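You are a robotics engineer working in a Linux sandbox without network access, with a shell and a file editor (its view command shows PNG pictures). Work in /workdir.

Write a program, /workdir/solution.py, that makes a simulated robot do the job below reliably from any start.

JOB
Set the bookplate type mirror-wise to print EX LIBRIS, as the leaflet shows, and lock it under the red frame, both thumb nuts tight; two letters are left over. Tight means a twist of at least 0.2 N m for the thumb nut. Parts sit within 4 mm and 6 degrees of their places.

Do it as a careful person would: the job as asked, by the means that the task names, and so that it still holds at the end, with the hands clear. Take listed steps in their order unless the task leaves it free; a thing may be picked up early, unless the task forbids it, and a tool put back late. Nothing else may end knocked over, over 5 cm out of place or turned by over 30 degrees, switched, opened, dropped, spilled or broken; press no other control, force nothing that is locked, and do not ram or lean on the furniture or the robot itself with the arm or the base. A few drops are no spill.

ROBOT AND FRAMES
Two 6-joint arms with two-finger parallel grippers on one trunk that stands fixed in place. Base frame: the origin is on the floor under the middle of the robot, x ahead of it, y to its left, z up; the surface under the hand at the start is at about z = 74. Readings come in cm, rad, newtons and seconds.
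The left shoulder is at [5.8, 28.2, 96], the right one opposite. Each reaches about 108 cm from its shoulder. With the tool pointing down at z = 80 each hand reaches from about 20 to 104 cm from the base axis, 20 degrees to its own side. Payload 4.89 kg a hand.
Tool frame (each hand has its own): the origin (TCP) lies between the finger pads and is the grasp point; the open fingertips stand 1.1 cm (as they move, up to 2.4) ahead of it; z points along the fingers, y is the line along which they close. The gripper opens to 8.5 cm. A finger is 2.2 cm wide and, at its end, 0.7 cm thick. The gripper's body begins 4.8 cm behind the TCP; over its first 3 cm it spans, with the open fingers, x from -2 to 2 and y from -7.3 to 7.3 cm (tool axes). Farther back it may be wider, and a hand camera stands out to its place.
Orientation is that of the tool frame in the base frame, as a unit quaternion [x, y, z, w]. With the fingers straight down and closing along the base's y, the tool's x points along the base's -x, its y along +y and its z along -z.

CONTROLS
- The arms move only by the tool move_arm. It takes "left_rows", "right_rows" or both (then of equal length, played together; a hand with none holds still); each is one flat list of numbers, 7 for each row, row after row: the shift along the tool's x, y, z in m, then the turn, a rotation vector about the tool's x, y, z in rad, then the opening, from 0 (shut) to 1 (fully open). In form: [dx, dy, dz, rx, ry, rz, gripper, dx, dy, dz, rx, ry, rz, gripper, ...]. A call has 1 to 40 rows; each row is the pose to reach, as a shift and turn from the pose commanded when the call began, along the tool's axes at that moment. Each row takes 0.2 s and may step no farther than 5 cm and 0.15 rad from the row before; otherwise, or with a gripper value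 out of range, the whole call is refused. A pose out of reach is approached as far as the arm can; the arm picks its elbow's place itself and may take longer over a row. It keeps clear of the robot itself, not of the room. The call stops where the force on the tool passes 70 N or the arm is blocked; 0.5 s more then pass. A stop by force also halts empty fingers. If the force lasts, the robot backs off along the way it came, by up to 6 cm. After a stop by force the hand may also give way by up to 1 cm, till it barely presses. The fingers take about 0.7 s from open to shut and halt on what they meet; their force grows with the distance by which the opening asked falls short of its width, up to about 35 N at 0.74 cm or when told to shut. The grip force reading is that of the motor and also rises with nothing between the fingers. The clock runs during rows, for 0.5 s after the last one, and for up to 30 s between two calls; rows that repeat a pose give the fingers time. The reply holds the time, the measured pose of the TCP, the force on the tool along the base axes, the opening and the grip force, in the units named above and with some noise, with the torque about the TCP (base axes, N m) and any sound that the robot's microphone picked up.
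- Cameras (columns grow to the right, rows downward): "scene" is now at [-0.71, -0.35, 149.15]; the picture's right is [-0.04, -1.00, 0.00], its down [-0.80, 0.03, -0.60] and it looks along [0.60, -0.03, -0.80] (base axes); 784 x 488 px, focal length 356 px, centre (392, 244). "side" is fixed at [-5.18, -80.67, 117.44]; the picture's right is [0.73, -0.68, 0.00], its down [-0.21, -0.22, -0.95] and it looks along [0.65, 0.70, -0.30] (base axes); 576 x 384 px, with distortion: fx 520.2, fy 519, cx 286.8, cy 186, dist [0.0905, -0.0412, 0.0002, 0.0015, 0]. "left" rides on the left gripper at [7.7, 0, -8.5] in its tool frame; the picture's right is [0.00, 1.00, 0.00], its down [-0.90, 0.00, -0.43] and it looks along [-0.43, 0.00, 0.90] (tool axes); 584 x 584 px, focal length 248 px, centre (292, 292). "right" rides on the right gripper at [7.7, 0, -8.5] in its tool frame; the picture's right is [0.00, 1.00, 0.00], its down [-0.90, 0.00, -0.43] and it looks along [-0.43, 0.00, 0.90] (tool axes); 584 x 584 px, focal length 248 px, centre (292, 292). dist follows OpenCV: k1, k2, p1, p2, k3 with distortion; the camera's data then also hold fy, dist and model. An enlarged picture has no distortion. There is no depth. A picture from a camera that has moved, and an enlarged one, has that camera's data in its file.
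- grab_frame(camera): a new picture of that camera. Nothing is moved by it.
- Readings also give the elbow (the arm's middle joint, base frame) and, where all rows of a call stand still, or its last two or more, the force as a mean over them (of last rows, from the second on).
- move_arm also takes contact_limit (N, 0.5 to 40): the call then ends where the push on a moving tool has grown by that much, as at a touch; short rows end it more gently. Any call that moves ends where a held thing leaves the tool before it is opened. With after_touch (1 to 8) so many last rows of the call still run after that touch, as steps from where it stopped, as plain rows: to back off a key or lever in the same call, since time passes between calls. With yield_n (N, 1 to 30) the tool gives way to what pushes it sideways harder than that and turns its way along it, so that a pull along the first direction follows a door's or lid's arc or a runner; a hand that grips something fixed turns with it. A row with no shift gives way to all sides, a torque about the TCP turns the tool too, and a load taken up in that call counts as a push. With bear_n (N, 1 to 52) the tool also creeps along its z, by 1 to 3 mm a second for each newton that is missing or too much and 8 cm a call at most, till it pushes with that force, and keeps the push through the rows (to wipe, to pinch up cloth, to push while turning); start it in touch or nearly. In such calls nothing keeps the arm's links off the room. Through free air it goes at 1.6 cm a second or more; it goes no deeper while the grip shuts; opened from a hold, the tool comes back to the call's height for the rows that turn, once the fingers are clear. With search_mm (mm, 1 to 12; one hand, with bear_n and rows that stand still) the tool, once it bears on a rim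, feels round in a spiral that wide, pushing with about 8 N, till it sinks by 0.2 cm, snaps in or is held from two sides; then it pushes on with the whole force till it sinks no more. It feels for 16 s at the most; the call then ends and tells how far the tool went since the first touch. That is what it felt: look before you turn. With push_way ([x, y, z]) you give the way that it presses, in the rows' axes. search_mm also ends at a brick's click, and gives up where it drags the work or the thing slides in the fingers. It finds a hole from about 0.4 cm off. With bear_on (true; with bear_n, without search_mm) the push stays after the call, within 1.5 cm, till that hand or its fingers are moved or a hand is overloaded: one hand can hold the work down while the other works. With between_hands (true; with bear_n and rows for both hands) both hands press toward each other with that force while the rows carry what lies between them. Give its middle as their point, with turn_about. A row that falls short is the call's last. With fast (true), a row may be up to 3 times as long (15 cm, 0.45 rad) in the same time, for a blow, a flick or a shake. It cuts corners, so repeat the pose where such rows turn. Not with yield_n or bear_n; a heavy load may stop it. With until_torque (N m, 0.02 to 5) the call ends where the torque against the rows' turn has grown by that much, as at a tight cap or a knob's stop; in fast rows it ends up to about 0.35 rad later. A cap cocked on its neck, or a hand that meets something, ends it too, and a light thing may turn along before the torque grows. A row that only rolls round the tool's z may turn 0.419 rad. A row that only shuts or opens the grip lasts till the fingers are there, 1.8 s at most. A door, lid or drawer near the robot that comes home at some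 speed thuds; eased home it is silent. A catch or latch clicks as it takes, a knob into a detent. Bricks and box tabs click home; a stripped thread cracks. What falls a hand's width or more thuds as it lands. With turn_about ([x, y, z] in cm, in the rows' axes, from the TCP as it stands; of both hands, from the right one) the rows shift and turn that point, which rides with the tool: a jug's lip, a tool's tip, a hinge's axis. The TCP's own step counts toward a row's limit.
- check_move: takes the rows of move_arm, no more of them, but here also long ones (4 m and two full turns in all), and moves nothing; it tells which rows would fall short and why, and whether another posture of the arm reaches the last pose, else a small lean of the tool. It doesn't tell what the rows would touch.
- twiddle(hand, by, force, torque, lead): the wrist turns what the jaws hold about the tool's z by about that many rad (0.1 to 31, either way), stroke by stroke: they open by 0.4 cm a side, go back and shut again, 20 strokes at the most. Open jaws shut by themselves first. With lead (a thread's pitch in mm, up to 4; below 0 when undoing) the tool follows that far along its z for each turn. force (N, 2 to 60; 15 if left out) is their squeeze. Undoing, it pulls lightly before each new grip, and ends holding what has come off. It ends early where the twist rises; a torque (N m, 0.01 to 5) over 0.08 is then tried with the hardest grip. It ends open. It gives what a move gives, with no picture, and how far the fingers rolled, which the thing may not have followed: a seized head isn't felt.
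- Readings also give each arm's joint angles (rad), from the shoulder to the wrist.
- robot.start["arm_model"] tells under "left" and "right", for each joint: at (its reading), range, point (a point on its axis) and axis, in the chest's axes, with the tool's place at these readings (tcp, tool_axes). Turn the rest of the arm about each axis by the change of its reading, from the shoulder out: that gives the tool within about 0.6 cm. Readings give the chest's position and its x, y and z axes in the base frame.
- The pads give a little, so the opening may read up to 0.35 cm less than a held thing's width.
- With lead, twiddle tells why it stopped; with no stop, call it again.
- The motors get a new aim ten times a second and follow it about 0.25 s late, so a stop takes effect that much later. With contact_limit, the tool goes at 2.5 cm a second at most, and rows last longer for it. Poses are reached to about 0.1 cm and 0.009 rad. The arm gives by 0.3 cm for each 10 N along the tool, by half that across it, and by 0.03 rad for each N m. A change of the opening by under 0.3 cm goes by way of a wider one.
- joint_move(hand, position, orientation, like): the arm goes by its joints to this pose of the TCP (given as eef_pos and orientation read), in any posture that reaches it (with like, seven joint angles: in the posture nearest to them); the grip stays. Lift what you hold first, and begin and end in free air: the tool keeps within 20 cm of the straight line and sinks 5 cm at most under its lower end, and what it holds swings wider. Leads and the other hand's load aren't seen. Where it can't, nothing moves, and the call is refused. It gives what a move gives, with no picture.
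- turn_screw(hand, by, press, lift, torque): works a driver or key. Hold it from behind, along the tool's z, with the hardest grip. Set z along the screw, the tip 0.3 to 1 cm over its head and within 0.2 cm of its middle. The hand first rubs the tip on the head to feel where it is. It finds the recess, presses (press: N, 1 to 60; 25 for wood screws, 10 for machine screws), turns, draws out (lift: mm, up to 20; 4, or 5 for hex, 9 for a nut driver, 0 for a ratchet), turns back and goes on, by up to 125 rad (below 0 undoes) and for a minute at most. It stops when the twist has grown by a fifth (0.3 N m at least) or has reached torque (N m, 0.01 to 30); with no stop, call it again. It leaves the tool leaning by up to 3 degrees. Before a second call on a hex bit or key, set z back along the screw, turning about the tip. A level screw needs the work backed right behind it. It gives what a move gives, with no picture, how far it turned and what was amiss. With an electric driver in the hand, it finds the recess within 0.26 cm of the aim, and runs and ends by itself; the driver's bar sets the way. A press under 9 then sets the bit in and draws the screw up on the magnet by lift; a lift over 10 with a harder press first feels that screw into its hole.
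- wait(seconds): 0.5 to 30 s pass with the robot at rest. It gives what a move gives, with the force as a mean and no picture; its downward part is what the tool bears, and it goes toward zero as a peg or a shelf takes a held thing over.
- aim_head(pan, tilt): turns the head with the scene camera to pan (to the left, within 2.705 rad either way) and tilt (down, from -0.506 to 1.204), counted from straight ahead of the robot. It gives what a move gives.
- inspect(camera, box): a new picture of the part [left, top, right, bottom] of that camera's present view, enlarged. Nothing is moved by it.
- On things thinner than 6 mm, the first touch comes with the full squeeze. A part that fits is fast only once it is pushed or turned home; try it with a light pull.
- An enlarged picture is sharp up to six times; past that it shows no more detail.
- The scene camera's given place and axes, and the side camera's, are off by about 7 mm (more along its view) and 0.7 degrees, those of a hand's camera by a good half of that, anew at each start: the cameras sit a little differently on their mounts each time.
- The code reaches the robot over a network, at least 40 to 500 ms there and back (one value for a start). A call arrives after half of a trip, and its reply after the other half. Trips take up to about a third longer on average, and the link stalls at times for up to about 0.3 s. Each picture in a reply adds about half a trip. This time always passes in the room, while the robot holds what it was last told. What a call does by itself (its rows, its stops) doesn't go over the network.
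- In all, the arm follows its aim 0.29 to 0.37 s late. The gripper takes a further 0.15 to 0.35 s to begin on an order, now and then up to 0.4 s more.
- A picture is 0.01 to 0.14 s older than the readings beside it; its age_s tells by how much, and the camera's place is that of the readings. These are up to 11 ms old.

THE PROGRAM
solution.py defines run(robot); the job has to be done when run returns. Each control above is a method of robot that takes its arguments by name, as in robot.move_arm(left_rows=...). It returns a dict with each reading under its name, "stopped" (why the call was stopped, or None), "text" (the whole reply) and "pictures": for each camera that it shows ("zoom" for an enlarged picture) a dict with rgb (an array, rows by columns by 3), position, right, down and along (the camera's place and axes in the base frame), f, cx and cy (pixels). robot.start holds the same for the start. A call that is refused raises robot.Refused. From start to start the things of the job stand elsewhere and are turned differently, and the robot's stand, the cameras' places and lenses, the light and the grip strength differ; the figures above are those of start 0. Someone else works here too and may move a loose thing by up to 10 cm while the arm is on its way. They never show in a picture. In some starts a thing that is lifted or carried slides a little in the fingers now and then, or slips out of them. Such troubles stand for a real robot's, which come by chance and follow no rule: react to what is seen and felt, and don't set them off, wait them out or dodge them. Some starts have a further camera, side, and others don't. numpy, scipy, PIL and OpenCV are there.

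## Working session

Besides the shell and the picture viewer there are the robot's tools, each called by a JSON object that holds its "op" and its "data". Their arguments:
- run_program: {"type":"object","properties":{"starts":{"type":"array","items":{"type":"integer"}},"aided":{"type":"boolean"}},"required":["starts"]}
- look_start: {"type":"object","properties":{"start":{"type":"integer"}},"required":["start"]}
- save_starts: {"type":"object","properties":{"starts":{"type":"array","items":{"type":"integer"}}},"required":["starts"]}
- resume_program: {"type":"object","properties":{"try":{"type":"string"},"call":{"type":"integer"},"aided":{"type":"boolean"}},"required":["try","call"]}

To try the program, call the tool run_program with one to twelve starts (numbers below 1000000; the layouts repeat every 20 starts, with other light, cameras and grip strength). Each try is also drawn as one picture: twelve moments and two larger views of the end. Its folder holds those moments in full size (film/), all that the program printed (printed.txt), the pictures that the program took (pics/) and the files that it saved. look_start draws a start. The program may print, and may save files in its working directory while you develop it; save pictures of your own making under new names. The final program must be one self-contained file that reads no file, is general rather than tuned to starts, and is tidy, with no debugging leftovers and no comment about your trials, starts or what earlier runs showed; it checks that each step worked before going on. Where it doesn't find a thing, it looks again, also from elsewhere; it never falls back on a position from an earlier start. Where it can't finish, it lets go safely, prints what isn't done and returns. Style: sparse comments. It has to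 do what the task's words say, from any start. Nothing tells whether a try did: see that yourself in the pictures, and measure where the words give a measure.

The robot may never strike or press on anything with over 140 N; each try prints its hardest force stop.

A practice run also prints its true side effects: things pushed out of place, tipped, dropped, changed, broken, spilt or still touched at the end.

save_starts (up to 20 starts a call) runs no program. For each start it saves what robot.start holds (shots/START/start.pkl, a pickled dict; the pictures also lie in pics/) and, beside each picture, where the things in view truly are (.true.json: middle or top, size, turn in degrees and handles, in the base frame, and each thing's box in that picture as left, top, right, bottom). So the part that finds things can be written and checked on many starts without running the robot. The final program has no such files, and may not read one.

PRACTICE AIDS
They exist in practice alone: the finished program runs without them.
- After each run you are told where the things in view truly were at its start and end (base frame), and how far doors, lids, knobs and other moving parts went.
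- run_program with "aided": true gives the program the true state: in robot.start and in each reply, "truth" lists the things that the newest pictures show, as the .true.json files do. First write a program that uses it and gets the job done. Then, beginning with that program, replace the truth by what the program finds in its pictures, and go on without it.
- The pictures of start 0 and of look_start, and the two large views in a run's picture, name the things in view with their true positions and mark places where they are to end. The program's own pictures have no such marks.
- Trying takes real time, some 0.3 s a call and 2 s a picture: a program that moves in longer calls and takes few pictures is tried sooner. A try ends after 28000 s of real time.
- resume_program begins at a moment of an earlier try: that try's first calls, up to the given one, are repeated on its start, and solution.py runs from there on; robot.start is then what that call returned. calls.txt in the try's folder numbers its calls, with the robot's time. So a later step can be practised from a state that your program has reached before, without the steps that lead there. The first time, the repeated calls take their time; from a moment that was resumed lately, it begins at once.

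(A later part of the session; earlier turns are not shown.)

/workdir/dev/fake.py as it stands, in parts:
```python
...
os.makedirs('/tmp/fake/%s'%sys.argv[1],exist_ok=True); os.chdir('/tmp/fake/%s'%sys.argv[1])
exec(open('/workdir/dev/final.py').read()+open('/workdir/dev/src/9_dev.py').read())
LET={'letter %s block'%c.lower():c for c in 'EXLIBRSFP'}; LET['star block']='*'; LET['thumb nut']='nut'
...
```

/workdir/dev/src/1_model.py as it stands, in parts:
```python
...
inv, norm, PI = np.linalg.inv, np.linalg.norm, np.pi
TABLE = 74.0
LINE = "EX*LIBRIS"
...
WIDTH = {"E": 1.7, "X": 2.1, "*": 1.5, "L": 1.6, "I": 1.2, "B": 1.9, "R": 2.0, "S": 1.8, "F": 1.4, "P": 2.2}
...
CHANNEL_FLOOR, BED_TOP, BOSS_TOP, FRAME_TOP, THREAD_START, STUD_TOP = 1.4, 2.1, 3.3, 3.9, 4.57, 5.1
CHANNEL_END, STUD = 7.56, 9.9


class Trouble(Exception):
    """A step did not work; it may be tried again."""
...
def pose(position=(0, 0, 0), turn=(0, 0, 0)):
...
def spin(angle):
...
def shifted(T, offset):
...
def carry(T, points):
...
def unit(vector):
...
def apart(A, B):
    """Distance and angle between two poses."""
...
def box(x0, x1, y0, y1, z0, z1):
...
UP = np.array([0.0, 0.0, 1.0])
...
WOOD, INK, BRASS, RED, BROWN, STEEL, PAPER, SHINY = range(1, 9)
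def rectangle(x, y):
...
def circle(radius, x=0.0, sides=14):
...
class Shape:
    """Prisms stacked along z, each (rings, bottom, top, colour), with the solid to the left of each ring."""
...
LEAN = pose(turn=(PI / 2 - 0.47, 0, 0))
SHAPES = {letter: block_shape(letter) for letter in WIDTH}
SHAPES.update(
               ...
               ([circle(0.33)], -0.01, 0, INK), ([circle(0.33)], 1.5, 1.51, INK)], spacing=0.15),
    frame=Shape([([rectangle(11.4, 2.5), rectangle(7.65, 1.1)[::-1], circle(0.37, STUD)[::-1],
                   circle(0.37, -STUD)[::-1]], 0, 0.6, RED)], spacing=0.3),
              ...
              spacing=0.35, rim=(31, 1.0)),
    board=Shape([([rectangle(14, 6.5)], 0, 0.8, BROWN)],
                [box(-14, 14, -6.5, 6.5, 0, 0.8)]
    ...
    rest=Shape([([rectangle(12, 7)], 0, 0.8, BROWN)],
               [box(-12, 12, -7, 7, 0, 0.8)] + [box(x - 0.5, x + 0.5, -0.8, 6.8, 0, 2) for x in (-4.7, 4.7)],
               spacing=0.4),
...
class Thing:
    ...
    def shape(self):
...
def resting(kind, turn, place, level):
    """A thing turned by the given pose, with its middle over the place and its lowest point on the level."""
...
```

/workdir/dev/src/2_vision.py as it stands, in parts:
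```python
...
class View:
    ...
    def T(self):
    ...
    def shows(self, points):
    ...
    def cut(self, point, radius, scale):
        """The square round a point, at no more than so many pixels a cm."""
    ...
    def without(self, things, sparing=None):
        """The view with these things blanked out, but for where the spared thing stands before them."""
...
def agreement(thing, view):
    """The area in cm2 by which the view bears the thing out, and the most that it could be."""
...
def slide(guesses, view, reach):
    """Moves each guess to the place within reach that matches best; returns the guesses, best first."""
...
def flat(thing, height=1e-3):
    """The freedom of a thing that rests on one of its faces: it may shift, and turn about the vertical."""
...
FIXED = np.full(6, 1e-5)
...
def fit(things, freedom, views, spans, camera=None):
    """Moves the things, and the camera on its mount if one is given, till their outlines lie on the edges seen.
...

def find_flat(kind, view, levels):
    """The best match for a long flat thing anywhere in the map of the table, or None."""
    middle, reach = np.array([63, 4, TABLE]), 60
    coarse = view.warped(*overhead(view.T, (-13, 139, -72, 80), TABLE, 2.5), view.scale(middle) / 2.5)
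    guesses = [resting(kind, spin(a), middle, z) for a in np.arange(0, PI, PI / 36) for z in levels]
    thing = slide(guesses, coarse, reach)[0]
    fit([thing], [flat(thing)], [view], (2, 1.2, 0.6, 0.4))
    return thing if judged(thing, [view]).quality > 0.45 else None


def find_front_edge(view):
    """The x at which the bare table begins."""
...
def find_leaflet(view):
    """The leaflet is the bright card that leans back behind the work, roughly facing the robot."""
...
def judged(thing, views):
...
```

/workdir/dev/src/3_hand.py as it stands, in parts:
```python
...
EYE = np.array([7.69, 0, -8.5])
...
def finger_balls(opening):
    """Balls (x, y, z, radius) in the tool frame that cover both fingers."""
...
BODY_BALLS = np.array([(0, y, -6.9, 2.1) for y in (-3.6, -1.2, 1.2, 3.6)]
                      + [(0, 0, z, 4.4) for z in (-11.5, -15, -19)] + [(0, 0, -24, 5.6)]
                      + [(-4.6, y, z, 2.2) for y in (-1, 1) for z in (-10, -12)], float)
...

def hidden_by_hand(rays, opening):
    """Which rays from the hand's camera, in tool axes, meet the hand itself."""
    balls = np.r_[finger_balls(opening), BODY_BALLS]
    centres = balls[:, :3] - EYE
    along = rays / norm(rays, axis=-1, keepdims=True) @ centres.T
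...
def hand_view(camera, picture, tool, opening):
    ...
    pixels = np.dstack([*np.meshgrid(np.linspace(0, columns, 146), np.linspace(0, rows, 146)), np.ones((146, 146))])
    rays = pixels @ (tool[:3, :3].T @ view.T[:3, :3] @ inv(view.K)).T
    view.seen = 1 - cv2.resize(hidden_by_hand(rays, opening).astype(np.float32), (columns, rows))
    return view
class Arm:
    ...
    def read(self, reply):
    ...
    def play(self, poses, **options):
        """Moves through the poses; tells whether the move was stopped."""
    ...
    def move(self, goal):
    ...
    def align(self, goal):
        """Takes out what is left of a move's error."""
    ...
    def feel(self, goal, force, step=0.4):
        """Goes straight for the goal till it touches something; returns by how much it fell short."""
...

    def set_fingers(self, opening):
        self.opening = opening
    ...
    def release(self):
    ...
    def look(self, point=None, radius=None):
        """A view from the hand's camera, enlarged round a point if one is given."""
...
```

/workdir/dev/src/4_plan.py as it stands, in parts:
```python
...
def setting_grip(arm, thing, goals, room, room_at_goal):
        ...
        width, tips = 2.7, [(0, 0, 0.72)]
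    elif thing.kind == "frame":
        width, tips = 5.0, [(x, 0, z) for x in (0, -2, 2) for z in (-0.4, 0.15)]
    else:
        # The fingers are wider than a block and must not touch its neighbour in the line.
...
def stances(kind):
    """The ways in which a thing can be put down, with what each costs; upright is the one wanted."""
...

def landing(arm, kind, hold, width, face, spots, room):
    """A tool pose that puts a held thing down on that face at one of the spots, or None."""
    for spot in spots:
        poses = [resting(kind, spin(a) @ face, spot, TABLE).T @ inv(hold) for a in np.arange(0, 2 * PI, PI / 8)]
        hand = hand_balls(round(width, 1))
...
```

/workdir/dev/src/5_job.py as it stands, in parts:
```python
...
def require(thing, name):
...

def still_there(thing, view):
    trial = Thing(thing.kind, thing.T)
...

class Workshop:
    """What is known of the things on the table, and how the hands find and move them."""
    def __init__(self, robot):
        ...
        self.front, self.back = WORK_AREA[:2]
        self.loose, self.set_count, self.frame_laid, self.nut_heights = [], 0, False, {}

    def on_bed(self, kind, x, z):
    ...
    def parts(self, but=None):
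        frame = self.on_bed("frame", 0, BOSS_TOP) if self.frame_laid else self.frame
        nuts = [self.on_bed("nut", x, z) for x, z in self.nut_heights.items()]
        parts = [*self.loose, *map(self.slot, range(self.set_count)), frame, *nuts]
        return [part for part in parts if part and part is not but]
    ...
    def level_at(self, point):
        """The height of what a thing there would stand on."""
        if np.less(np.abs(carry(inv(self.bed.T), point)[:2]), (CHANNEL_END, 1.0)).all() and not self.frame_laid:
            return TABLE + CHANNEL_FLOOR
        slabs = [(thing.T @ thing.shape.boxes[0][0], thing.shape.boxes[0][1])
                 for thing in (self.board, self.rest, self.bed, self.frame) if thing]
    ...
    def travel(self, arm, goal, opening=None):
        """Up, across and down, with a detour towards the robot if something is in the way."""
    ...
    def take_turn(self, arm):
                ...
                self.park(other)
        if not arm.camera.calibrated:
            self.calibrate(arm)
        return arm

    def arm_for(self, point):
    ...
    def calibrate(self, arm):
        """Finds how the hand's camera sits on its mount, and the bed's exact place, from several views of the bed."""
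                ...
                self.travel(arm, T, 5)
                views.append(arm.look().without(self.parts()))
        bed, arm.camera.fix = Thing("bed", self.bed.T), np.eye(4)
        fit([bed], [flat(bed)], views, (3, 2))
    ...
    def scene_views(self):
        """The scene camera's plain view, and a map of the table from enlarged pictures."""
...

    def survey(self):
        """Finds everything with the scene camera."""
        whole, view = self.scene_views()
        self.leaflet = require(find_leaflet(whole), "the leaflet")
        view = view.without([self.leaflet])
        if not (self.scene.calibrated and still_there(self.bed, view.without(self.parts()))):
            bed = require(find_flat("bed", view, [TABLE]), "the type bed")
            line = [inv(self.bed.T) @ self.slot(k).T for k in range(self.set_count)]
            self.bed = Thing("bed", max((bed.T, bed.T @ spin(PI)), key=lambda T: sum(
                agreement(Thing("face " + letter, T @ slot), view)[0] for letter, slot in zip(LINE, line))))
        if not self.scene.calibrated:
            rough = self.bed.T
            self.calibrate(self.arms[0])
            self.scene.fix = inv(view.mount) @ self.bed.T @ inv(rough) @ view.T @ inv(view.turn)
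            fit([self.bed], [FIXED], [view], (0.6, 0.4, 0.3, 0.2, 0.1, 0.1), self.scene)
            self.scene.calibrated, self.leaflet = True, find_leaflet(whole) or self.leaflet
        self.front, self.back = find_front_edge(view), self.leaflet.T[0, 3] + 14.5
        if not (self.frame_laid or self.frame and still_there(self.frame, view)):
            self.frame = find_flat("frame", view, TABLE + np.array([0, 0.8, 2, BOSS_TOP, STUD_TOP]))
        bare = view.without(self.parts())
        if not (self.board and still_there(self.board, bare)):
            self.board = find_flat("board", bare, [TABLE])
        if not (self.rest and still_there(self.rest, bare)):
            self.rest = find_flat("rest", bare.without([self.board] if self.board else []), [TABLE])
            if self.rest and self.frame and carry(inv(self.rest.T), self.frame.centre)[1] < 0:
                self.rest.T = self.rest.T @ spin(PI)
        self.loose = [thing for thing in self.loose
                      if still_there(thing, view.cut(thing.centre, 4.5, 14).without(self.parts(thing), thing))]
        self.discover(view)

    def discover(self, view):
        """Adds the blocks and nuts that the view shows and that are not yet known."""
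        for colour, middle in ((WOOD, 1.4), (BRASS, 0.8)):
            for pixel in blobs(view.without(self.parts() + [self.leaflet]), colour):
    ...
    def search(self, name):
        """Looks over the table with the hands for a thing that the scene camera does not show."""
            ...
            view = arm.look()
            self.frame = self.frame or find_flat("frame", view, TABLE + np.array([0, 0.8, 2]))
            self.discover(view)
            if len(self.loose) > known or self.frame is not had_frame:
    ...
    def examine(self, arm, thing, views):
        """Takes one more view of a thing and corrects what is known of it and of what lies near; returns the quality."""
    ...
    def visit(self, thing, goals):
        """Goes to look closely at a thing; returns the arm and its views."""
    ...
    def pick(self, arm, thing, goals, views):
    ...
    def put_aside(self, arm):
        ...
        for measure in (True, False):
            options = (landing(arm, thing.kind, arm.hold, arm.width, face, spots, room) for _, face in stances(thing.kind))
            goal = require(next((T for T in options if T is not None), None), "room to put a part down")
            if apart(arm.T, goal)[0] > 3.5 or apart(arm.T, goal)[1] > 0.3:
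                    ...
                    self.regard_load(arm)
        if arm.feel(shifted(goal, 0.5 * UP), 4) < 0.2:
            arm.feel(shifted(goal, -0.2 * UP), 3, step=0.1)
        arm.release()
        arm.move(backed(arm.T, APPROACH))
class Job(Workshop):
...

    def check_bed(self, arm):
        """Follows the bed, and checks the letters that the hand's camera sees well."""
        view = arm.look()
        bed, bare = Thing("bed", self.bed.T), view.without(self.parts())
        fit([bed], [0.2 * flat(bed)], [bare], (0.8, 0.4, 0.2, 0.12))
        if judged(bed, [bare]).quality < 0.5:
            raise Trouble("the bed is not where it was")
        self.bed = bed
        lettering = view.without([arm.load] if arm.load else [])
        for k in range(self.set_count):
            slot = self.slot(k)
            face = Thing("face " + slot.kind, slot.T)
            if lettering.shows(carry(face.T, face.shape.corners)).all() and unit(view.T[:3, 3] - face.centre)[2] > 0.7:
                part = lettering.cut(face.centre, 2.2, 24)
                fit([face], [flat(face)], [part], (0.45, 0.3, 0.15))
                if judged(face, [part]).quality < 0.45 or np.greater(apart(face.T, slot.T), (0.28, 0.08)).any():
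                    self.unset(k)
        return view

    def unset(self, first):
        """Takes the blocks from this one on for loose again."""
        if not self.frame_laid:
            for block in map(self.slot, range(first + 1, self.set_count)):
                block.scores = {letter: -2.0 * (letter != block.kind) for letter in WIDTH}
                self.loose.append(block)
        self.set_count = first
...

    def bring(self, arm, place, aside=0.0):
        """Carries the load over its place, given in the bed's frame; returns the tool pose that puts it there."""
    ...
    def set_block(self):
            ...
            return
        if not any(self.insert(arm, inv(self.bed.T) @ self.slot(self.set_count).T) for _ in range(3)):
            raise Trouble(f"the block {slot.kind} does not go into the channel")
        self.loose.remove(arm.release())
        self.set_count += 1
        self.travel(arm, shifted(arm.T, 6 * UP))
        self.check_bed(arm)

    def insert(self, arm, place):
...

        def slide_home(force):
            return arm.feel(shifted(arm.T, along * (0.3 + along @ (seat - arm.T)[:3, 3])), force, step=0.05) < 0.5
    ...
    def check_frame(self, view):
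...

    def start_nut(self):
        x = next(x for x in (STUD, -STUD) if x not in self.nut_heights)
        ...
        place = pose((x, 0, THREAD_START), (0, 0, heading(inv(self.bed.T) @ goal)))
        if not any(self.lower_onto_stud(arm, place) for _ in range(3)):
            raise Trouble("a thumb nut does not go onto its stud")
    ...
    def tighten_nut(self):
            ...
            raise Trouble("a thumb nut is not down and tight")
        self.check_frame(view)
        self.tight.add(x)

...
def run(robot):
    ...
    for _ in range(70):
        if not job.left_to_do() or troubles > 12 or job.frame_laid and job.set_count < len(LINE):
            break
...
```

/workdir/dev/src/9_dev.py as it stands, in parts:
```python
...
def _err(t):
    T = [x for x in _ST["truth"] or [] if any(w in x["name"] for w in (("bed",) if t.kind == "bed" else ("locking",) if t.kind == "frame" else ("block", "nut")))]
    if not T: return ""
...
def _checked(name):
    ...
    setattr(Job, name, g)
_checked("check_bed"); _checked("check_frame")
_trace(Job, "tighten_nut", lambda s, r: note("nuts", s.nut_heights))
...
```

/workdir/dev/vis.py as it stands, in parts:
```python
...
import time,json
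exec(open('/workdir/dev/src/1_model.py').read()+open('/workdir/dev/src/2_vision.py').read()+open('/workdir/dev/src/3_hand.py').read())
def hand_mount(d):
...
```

View /workdir/my/cal.png

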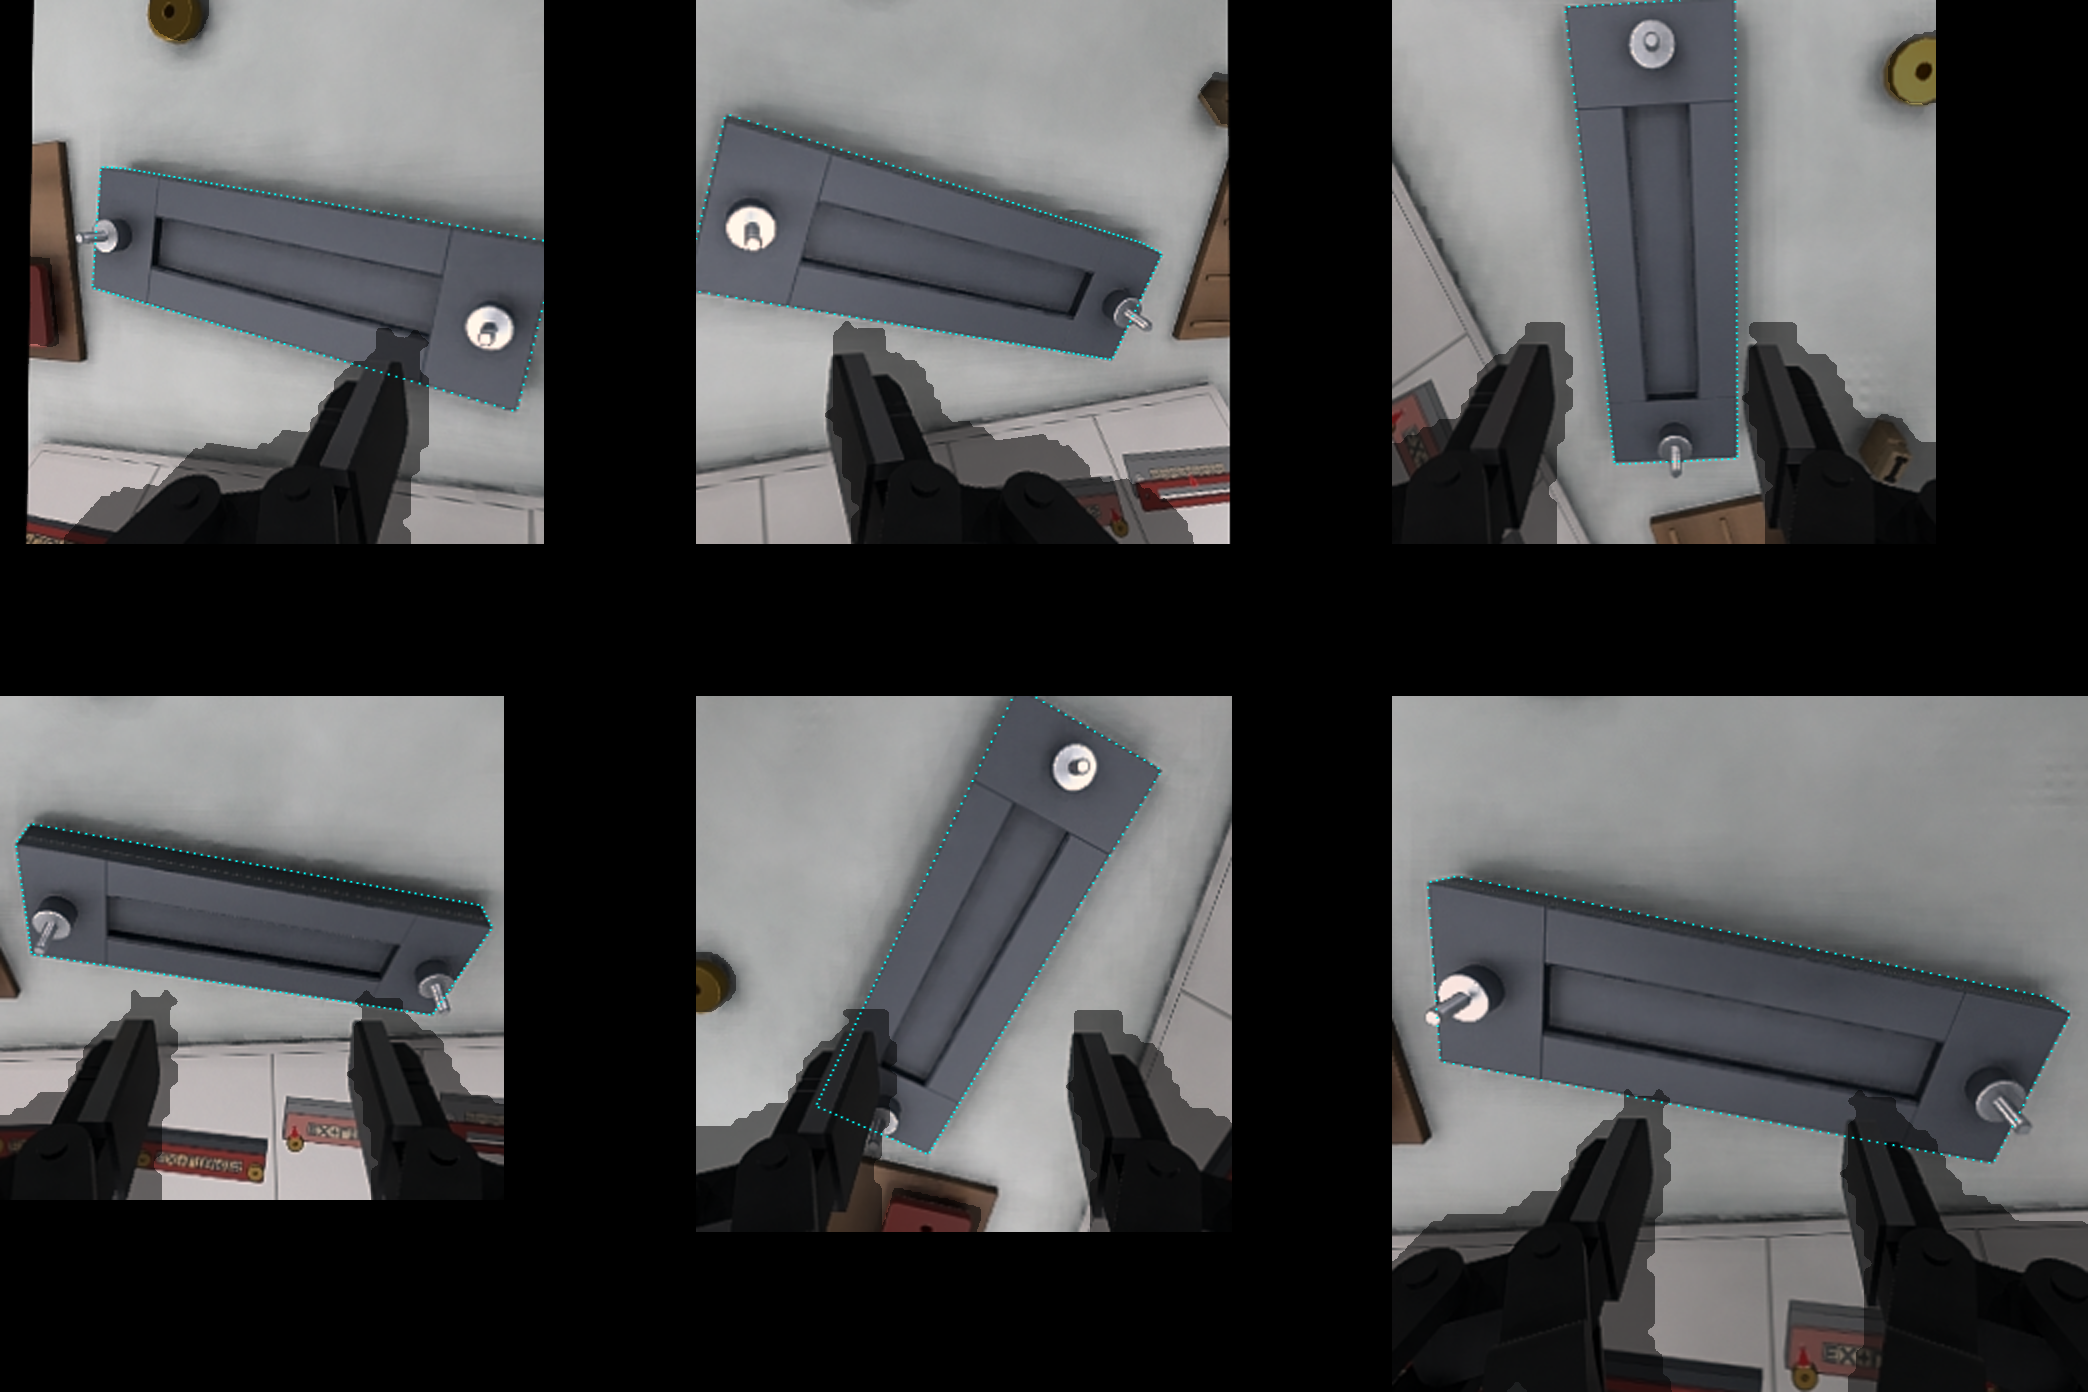

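```bash
cd /workdir; cat > /tmp/p1.py <<'E'
def edit(p,*pairs):
    s=open('/workdir/dev/src/'+p).read()
    for a,b in pairs:
        assert s.count(a)==1,(p,s.count(a),a)
        s=s.replace(a,b)
    open('/workdir/dev/src/'+p,'w').write(s)
E
cat > /tmp/p2.py <<'E'
exec(open('/tmp/p1.py').read())
s=open('/workdir/dev/src/1_model.py').read()
a=s.index('    frame=Shape('); b=s.index('    board=Shape(')
edit('1_model.py',(s[a:b],'''    frame=Shape([(FRAME_RINGS, 0, FRAME_TOP - BOSS_TOP, RED)], spacing=0.3),
    bed=Shape(BED_PRISMS, BED_BOXES, spacing=0.35, rim=(31, 1.0)),
    forme=Shape(BED_PRISMS + [(FRAME_RINGS, BOSS_TOP, FRAME_TOP, RED), ([rectangle(7.6, 1.1)], FRAME_TOP, 4.3, IGNORED)],
                BED_BOXES + [box(-11.4, 11.4, -2.5, 2.5, BOSS_TOP, FRAME_TOP)], spacing=0.3, rim=(31, 1.0)),
'''),
('''SHAPES = {letter''','''FRAME_RINGS = [rectangle(11.4, 2.5), rectangle(7.65, 1.1)[::-1], circle(0.37, STUD)[::-1], circle(0.37, -STUD)[::-1]]
BED_PRISMS = [([rectangle(11.6, 3.5)], 0.28, BED_TOP, STEEL), ([rectangle(9, 1)], 0, 0.28, IGNORED),
              ([rectangle(CHANNEL_END, 1.5)], BED_TOP, BED_TOP + 0.01, IGNORED),
              *(([circle(0.95, x)], BED_TOP, BOSS_TOP, IGNORED) for x in (STUD, -STUD)),
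              *(([circle(0.4, x)], BOSS_TOP, STUD_TOP, IGNORED) for x in (STUD, -STUD))]
BED_BOXES = [box(-11.6, 11.6, -3.5, 3.5, 0, BED_TOP),
             *(box(x - r, x + r, -r, r, 0, top) for x in (STUD, -STUD) for r, top in ((0.9, BOSS_TOP), (0.3, STUD_TOP)))]

# The forme is the bed with the frame on it.
SHAPES = {letter'''))
for p in ('1_model.py','2_vision.py'):
    s=open('/workdir/dev/src/'+p).read().replace('SHINY','IGNORED'); open('/workdir/dev/src/'+p,'w').write(s)

edit('2_vision.py',('''def find_flat(kind, view, levels):
    """The best match for a long flat thing anywhere in the map of the table, or None."""''','''def find_flat(kind, view, level=TABLE):
    """The best match for a long flat thing anywhere on the table, or None."""'''),
('''    guesses = [resting(kind, spin(a), middle, z) for a in np.arange(0, PI, PI / 36) for z in levels]
    thing = slide(guesses, coarse, reach)[0]
''','''    thing = slide([resting(kind, spin(-a), middle, level) for a in np.arange(0, PI, PI / 36)], coarse, reach)[0]
'''),
('''def find_front_edge''','''def refitted(thing, view):
    trial = Thing(thing.kind, thing.T)
    fit([trial], [flat(trial, 0.02)], [view], (0.7, 0.4, 0.25))
    return judged(trial, [view])


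def follow(thing, kind, view):
    """A long flat thing as it is known if the view bears that out, else as the view shows it; or None."""
    found, trial = find_flat(kind, view), thing and refitted(thing, view)
    return thing if trial and trial.quality > 0.35 and (not found or trial.score > 0.9 * found.score) else found


def find_front_edge'''))

edit('3_hand.py',('''def hidden_by_hand(rays, opening):
    """Which rays from the hand's camera, in tool axes, meet the hand itself."""
    balls = np.r_[finger_balls(opening), BODY_BALLS]
    centres = balls[:, :3] - EYE''','''def hidden_by_hand(eye, rays, opening):
    """Which rays from the hand's camera, in tool axes, meet the hand itself."""
    balls = np.r_[finger_balls(opening), BODY_BALLS]
    centres = balls[:, :3] - eye'''),
('''    rays = pixels @ (tool[:3, :3].T @ view.T[:3, :3] @ inv(view.K)).T
    view.seen = 1 - cv2.resize(hidden_by_hand(rays, opening).astype(np.float32), (columns, rows))''',
'''    eye = inv(tool) @ view.T
    hidden = hidden_by_hand(eye[:3, 3], pixels @ (eye[:3, :3] @ inv(view.K)).T, opening)
    view.seen = 1 - cv2.resize(hidden.astype(np.float32), (columns, rows))'''),
('''    def set_fingers(''','''    def press(self, goal, force, step, enough):
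        """Feels its way to the goal, starting anew after a stop, till it is near enough; tells whether it is."""
        return any(self.feel(goal, force + more, step) < enough for more in (0, 2, 4))

    def set_fingers('''))

edit('4_plan.py',('''def landing(arm, kind, hold, width, face, spots, room):
    """A tool pose that puts a held thing down on that face at one of the spots, or None."""''',
'''def landing(arm, kind, hold, width, face, spots, room, gap=0.0):
    """A tool pose that has a held thing on that face just over one of the spots, or None."""'''),
('spot, TABLE).T @ inv(hold)','spot, TABLE + gap).T @ inv(hold)'))

s=open('/workdir/dev/src/5_job.py').read()
def part(a,b): return s[s.index(a):s.index(b)]
edit('5_job.py',(part('def still_there','class Workshop'),''),
('''        self.loose, self.set_count, self.frame_laid, self.nut_heights = [], 0, False, {}
''','''        self.loose, self.set_count, self.nut_heights = [], 0, {}

    @property
    def frame_laid(self):
        return self.bed is not None and self.bed.kind == "forme"
'''),
('''        frame = self.on_bed("frame", 0, BOSS_TOP) if self.frame_laid else self.frame
''',''),
('''range(self.set_count)), frame, *nuts]''','''range(self.set_count)), self.frame, *nuts]'''),
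('''        if np.less(np.abs(carry(inv(self.bed.T), point)[:2]), (CHANNEL_END, 1.0)).all() and not self.frame_laid:
            return TABLE + CHANNEL_FLOOR
''','''        x, y, _ = np.abs(carry(inv(self.bed.T), point))
        if self.frame_laid and x < 11.4 and y < 2.5:
            return TABLE + FRAME_TOP
        if x < CHANNEL_END and y < 1.0:
            return TABLE + CHANNEL_FLOOR
'''),
('''        if not arm.camera.calibrated:
            self.calibrate(arm)
        return arm
''','''        return arm
'''),
('''                views.append(arm.look().without(self.parts()))
''','''                views.append(arm.look())
'''),
(part('    def survey(self)','    def discover('),'''    def survey(self):
        """Finds everything with the scene camera; the first time, all cameras are calibrated on the bed."""
        whole, view = self.scene_views()
        self.leaflet = require(find_leaflet(whole), "the leaflet")
        view = view.without([self.leaflet])
        if not self.scene.calibrated:
            rough = self.bed = require(find_flat("bed", view), "the type bed")
            for arm in self.arms:
                self.calibrate(self.take_turn(arm))
            self.scene.fix = inv(view.mount) @ self.bed.T @ inv(rough.T) @ view.T @ inv(view.turn)
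            fit([self.bed], [FIXED], [view], (0.6, 0.4, 0.3, 0.2, 0.1, 0.1), self.scene)
            self.scene.calibrated, self.leaflet = True, find_leaflet(whole) or self.leaflet
        self.front, self.back = find_front_edge(view), self.leaflet.T[0, 3] + 14.5
        self.frame = None if self.frame_laid else find_flat("frame", view, TABLE + BATTEN_TOP)
        self.follow_bed(view)
        bare = view.without(self.parts())
        self.board = follow(self.board, "board", bare)
        self.rest = follow(self.rest, "rest", bare.without([self.board] if self.board else []))
        if self.rest and self.frame and carry(inv(self.rest.T), self.frame.centre)[1] < 0:
            self.rest.T = self.rest.T @ spin(PI)
        self.loose = [thing for thing in self.loose if thing.bottom < self.level_at(thing.centre) + 1.3 and refitted(
            thing, view.cut(thing.centre, 4.5, 14).without(self.parts(thing), thing)).quality > 0.65]
        self.discover(view)

    def follow_bed(self, view):
        """Finds the bed again; which end is which shows by the letters that are set."""
        line = [Thing("face " + slot.kind, inv(self.bed.T) @ slot.T) for slot in map(self.slot, range(self.set_count))]
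        bed = require(follow(self.bed, self.bed.kind, view.without(self.parts())), "the type bed")
        if bed is not self.bed:
            self.bed = Thing(bed.kind, max((bed.T, bed.T @ spin(PI)), key=lambda T: sum(
                agreement(Thing(face.kind, T @ face.T), view)[0] for face in line)))

'''),
('''            self.frame = self.frame or find_flat("frame", view, TABLE + np.array([0, 0.8, 2]))
''','''            if not (self.frame or self.frame_laid):
                self.frame = find_flat("frame", view.without([self.leaflet]), TABLE + 1)
'''),
('''        if thing.kind == "frame":
            fit([thing]''','''        if thing.kind == "frame":
            slide([thing], views[-1].cut(thing.centre, 18, 6), 5 if len(views) == 1 else 0)
            fit([thing]'''),
('''            options = (landing(arm, thing.kind, arm.hold, arm.width, face, spots, room) for _, face in stances(thing.kind))
''','''            options = (landing(arm, thing.kind, arm.hold, arm.width, face, spots, room, gap=0.3)
                       for _, face in stances(thing.kind))
'''),
('''        if arm.feel(shifted(goal, 0.5 * UP), 4) < 0.2:
            arm.feel(shifted(goal, -0.2 * UP), 3, step=0.1)
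''','''        if arm.press(shifted(goal, 0.3 * UP), 4, 0.4, 0.3):
            arm.press(shifted(goal, -0.45 * UP), 3, 0.1, 0.35)
'''),
(part('    def check_bed(','    def bring('),'''    def check_bed(self, arm):
        """Follows the bed with the hand's camera; returns the view."""
        view = arm.look()
        bed, bare = Thing(self.bed.kind, self.bed.T), view.without(self.parts())
        fit([bed], [0.2 * flat(bed)], [bare], (0.8, 0.4, 0.2, 0.12))
        if judged(bed, [bare]).quality < 0.5:
            raise Trouble("the bed is not where it was")
        self.bed = bed
        return view

    def check_line(self, view):
        """Checks the letters that the view shows well; from a faulty one on they count as loose again."""
        slots = [self.slot(k) for k in range(self.set_count)]
        for k, slot in enumerate(slots):
            face = Thing("face " + slot.kind, slot.T)
            if view.shows(carry(face.T, face.shape.corners)).all() and unit(view.T[:3, 3] - face.centre)[2] > 0.7:
                part = view.cut(face.centre, 2.2, 24)
                fit([face], [0.3 * flat(face)], [part], (0.45, 0.3, 0.15))
                if judged(face, [part]).quality < 0.45 or np.greater(apart(face.T, slot.T), (0.33, 0.15)).any():
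                    for block in slots[k:]:
                        block.scores = {letter: -2.0 * (letter != block.kind) for letter in WIDTH}
                    self.loose, self.set_count = self.loose + slots[k:], k
                    raise Trouble(f"letter {k + 1} of the line is not in its place")

'''),
('''for _ in range(3)):
            raise Trouble(f"the block {slot.kind} does not go''','''for _ in range(4)):
            raise Trouble(f"the block {slot.kind} does not go'''),
('''        self.travel(arm, shifted(arm.T, 6 * UP))
        self.check_bed(arm)
''','''        self.travel(arm, shifted(arm.T, 6 * UP))
        self.check_line(self.check_bed(arm))
'''),
(part('        def slide_home(force)','    def start_nut('),'''        def slide_home():
            return arm.press(shifted(arm.T, along * (0.3 + along @ (seat - arm.T)[:3, 3])), 5, 0.05, 0.38)

        def sink():
            return arm.press(shifted(arm.T, UP * (seat - arm.T)[2, 3]), 12, 0.12, 0.25)

        return slide_home() and sink() if self.set_count == len(LINE) - 1 else sink() and slide_home()

    def lower_onto_stud(self, arm, place, tolerance, aside=0.0):
        seat = self.bring(arm, place, aside)
        mouth = shifted(seat, UP * (STUD_TOP + 0.3 - place[2, 3]))
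        arm.move(shifted(mouth, UP))
        if not arm.press(mouth, 6, 0.4, 0.3):
            return False
        arm.align(mouth)
        if not arm.press(shifted(seat, -0.2 * UP), 5, 0.15, 0.2 + tolerance):
            arm.play([arm.T] * 2, bear_n=6, search_mm=3)
            arm.feel(shifted(arm.T, UP * ((seat - arm.T)[2, 3] - 0.2)), 8, step=0.15)
        return (arm.T - seat)[2, 3] < tolerance

    def lay_frame(self):
        if not self.frame:
            return self.search("the frame")
        goals = [self.on_bed("frame", 0, BOSS_TOP).T]
        arm, views = self.visit(self.frame, goals)
        if not self.frame_sits(self.frame):
            if self.pick(arm, self.frame, goals, views) is None:
                return
            if not any(self.lower_onto_stud(arm, pose((0, 0, BOSS_TOP)), 0.4, aside=5) for _ in range(3)):
                raise Trouble("the frame does not go onto the studs")
            arm.release()
            self.travel(arm, shifted(arm.T, 8 * UP))
            if self.examine(arm, self.frame, []) < 0.6 or not self.frame_sits(self.frame):
                raise Trouble("the frame does not sit on its bosses")
        self.bed, self.frame = Thing("forme", self.bed.T), None
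        self.check_bed(arm)

    def frame_sits(self, frame):
        holes = carry(inv(self.bed.T) @ frame.T, [(STUD, 0, 0.3), (-STUD, 0, 0.3)])
        return (np.abs(np.abs(holes) - (STUD, 0, BOSS_TOP + 0.3)) < (0.6, 0.4, 0.55)).all()

'''),
('self.lower_onto_stud(arm, place) for','self.lower_onto_stud(arm, place, 0.25) for'),
('''        self.check_frame(view)
        self.tight.add(x)''','''        self.tight.add(x)'''),
(''' or troubles > 12 or job.frame_laid and job.set_count < len(LINE):''',''' or troubles > 12:'''),
)
edit('1_model.py',('CHANNEL_END, STUD = 7.56, 9.9\n','CHANNEL_END, STUD = 7.56, 9.9\nBATTEN_TOP = 2.0\n'),('6.8, 0, 2) for x','6.8, 0, BATTEN_TOP) for x'))
edit('9_dev.py',('_checked("check_frame")','_checked("check_line")'),('if t.kind == "bed" else','if t.kind in ("bed", "forme") else'))
E
python /tmp/p2.py && dev/build.sh; export OMP_NUM_THREADS=1 OPENBLAS_NUM_THREADS=1; for s in 1 5; do timeout 550 python dev/fake.py $s > /tmp/fake_$s.out 2>&1 & done; wait; tail -n 4 /tmp/fake_1.out /tmp/fake_5.out; grep -E " cal " /tmp/fake/[15]/dev.txt
```

```text
1494 dev/final.py
==> /tmp/fake_1.out <==
seed 1
The forme is set and locked.
t 842.5999999999998 real 85

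==> /tmp/fake_5.out <==
seed 5
The forme is set and locked.
t 852.8 real 89
/tmp/fake/1/dev.txt:  37    cal left [ 0.01 -0.   -0.  ] [-0.01 -0.01 -0.  ] bed@[72.4  -2.3  76.55] tilt0 yaw-63.0 q0.00 
/tmp/fake/1/dev.txt:  72    cal right [ 0.01 -0.01 -0.  ] [-0.02 -0.02 -0.01] bed@[72.4  -2.3  76.55] tilt0 yaw-63.0 q0.00 
/tmp/fake/5/dev.txt:  36    cal left [-0.   -0.01  0.01] [-0.01  0.01 -0.02] bed@[57.   -3.1  76.55] tilt0 yaw-16.0 q0.00 
/tmp/fake/5/dev.txt:  72    cal right [-0.   -0.01  0.  ] [-0.01  0.01 -0.02] bed@[57.   -3.1  76.55] tilt0 yaw-16.0 q0.00 
```

```bash
cd /workdir; export OMP_NUM_THREADS=1 OPENBLAS_NUM_THREADS=1; (for s in 7 12 18 19 100 101 102 103 104 105 106 107 108 109 110 111 112 113; do if [ $s -ge 100 ]; then export LIE=0.4; fi; timeout 600 python dev/fake.py $s > /tmp/fake_$s.out 2>&1; done) > /dev/null 2>&1 &
```

```text
(no output)
```

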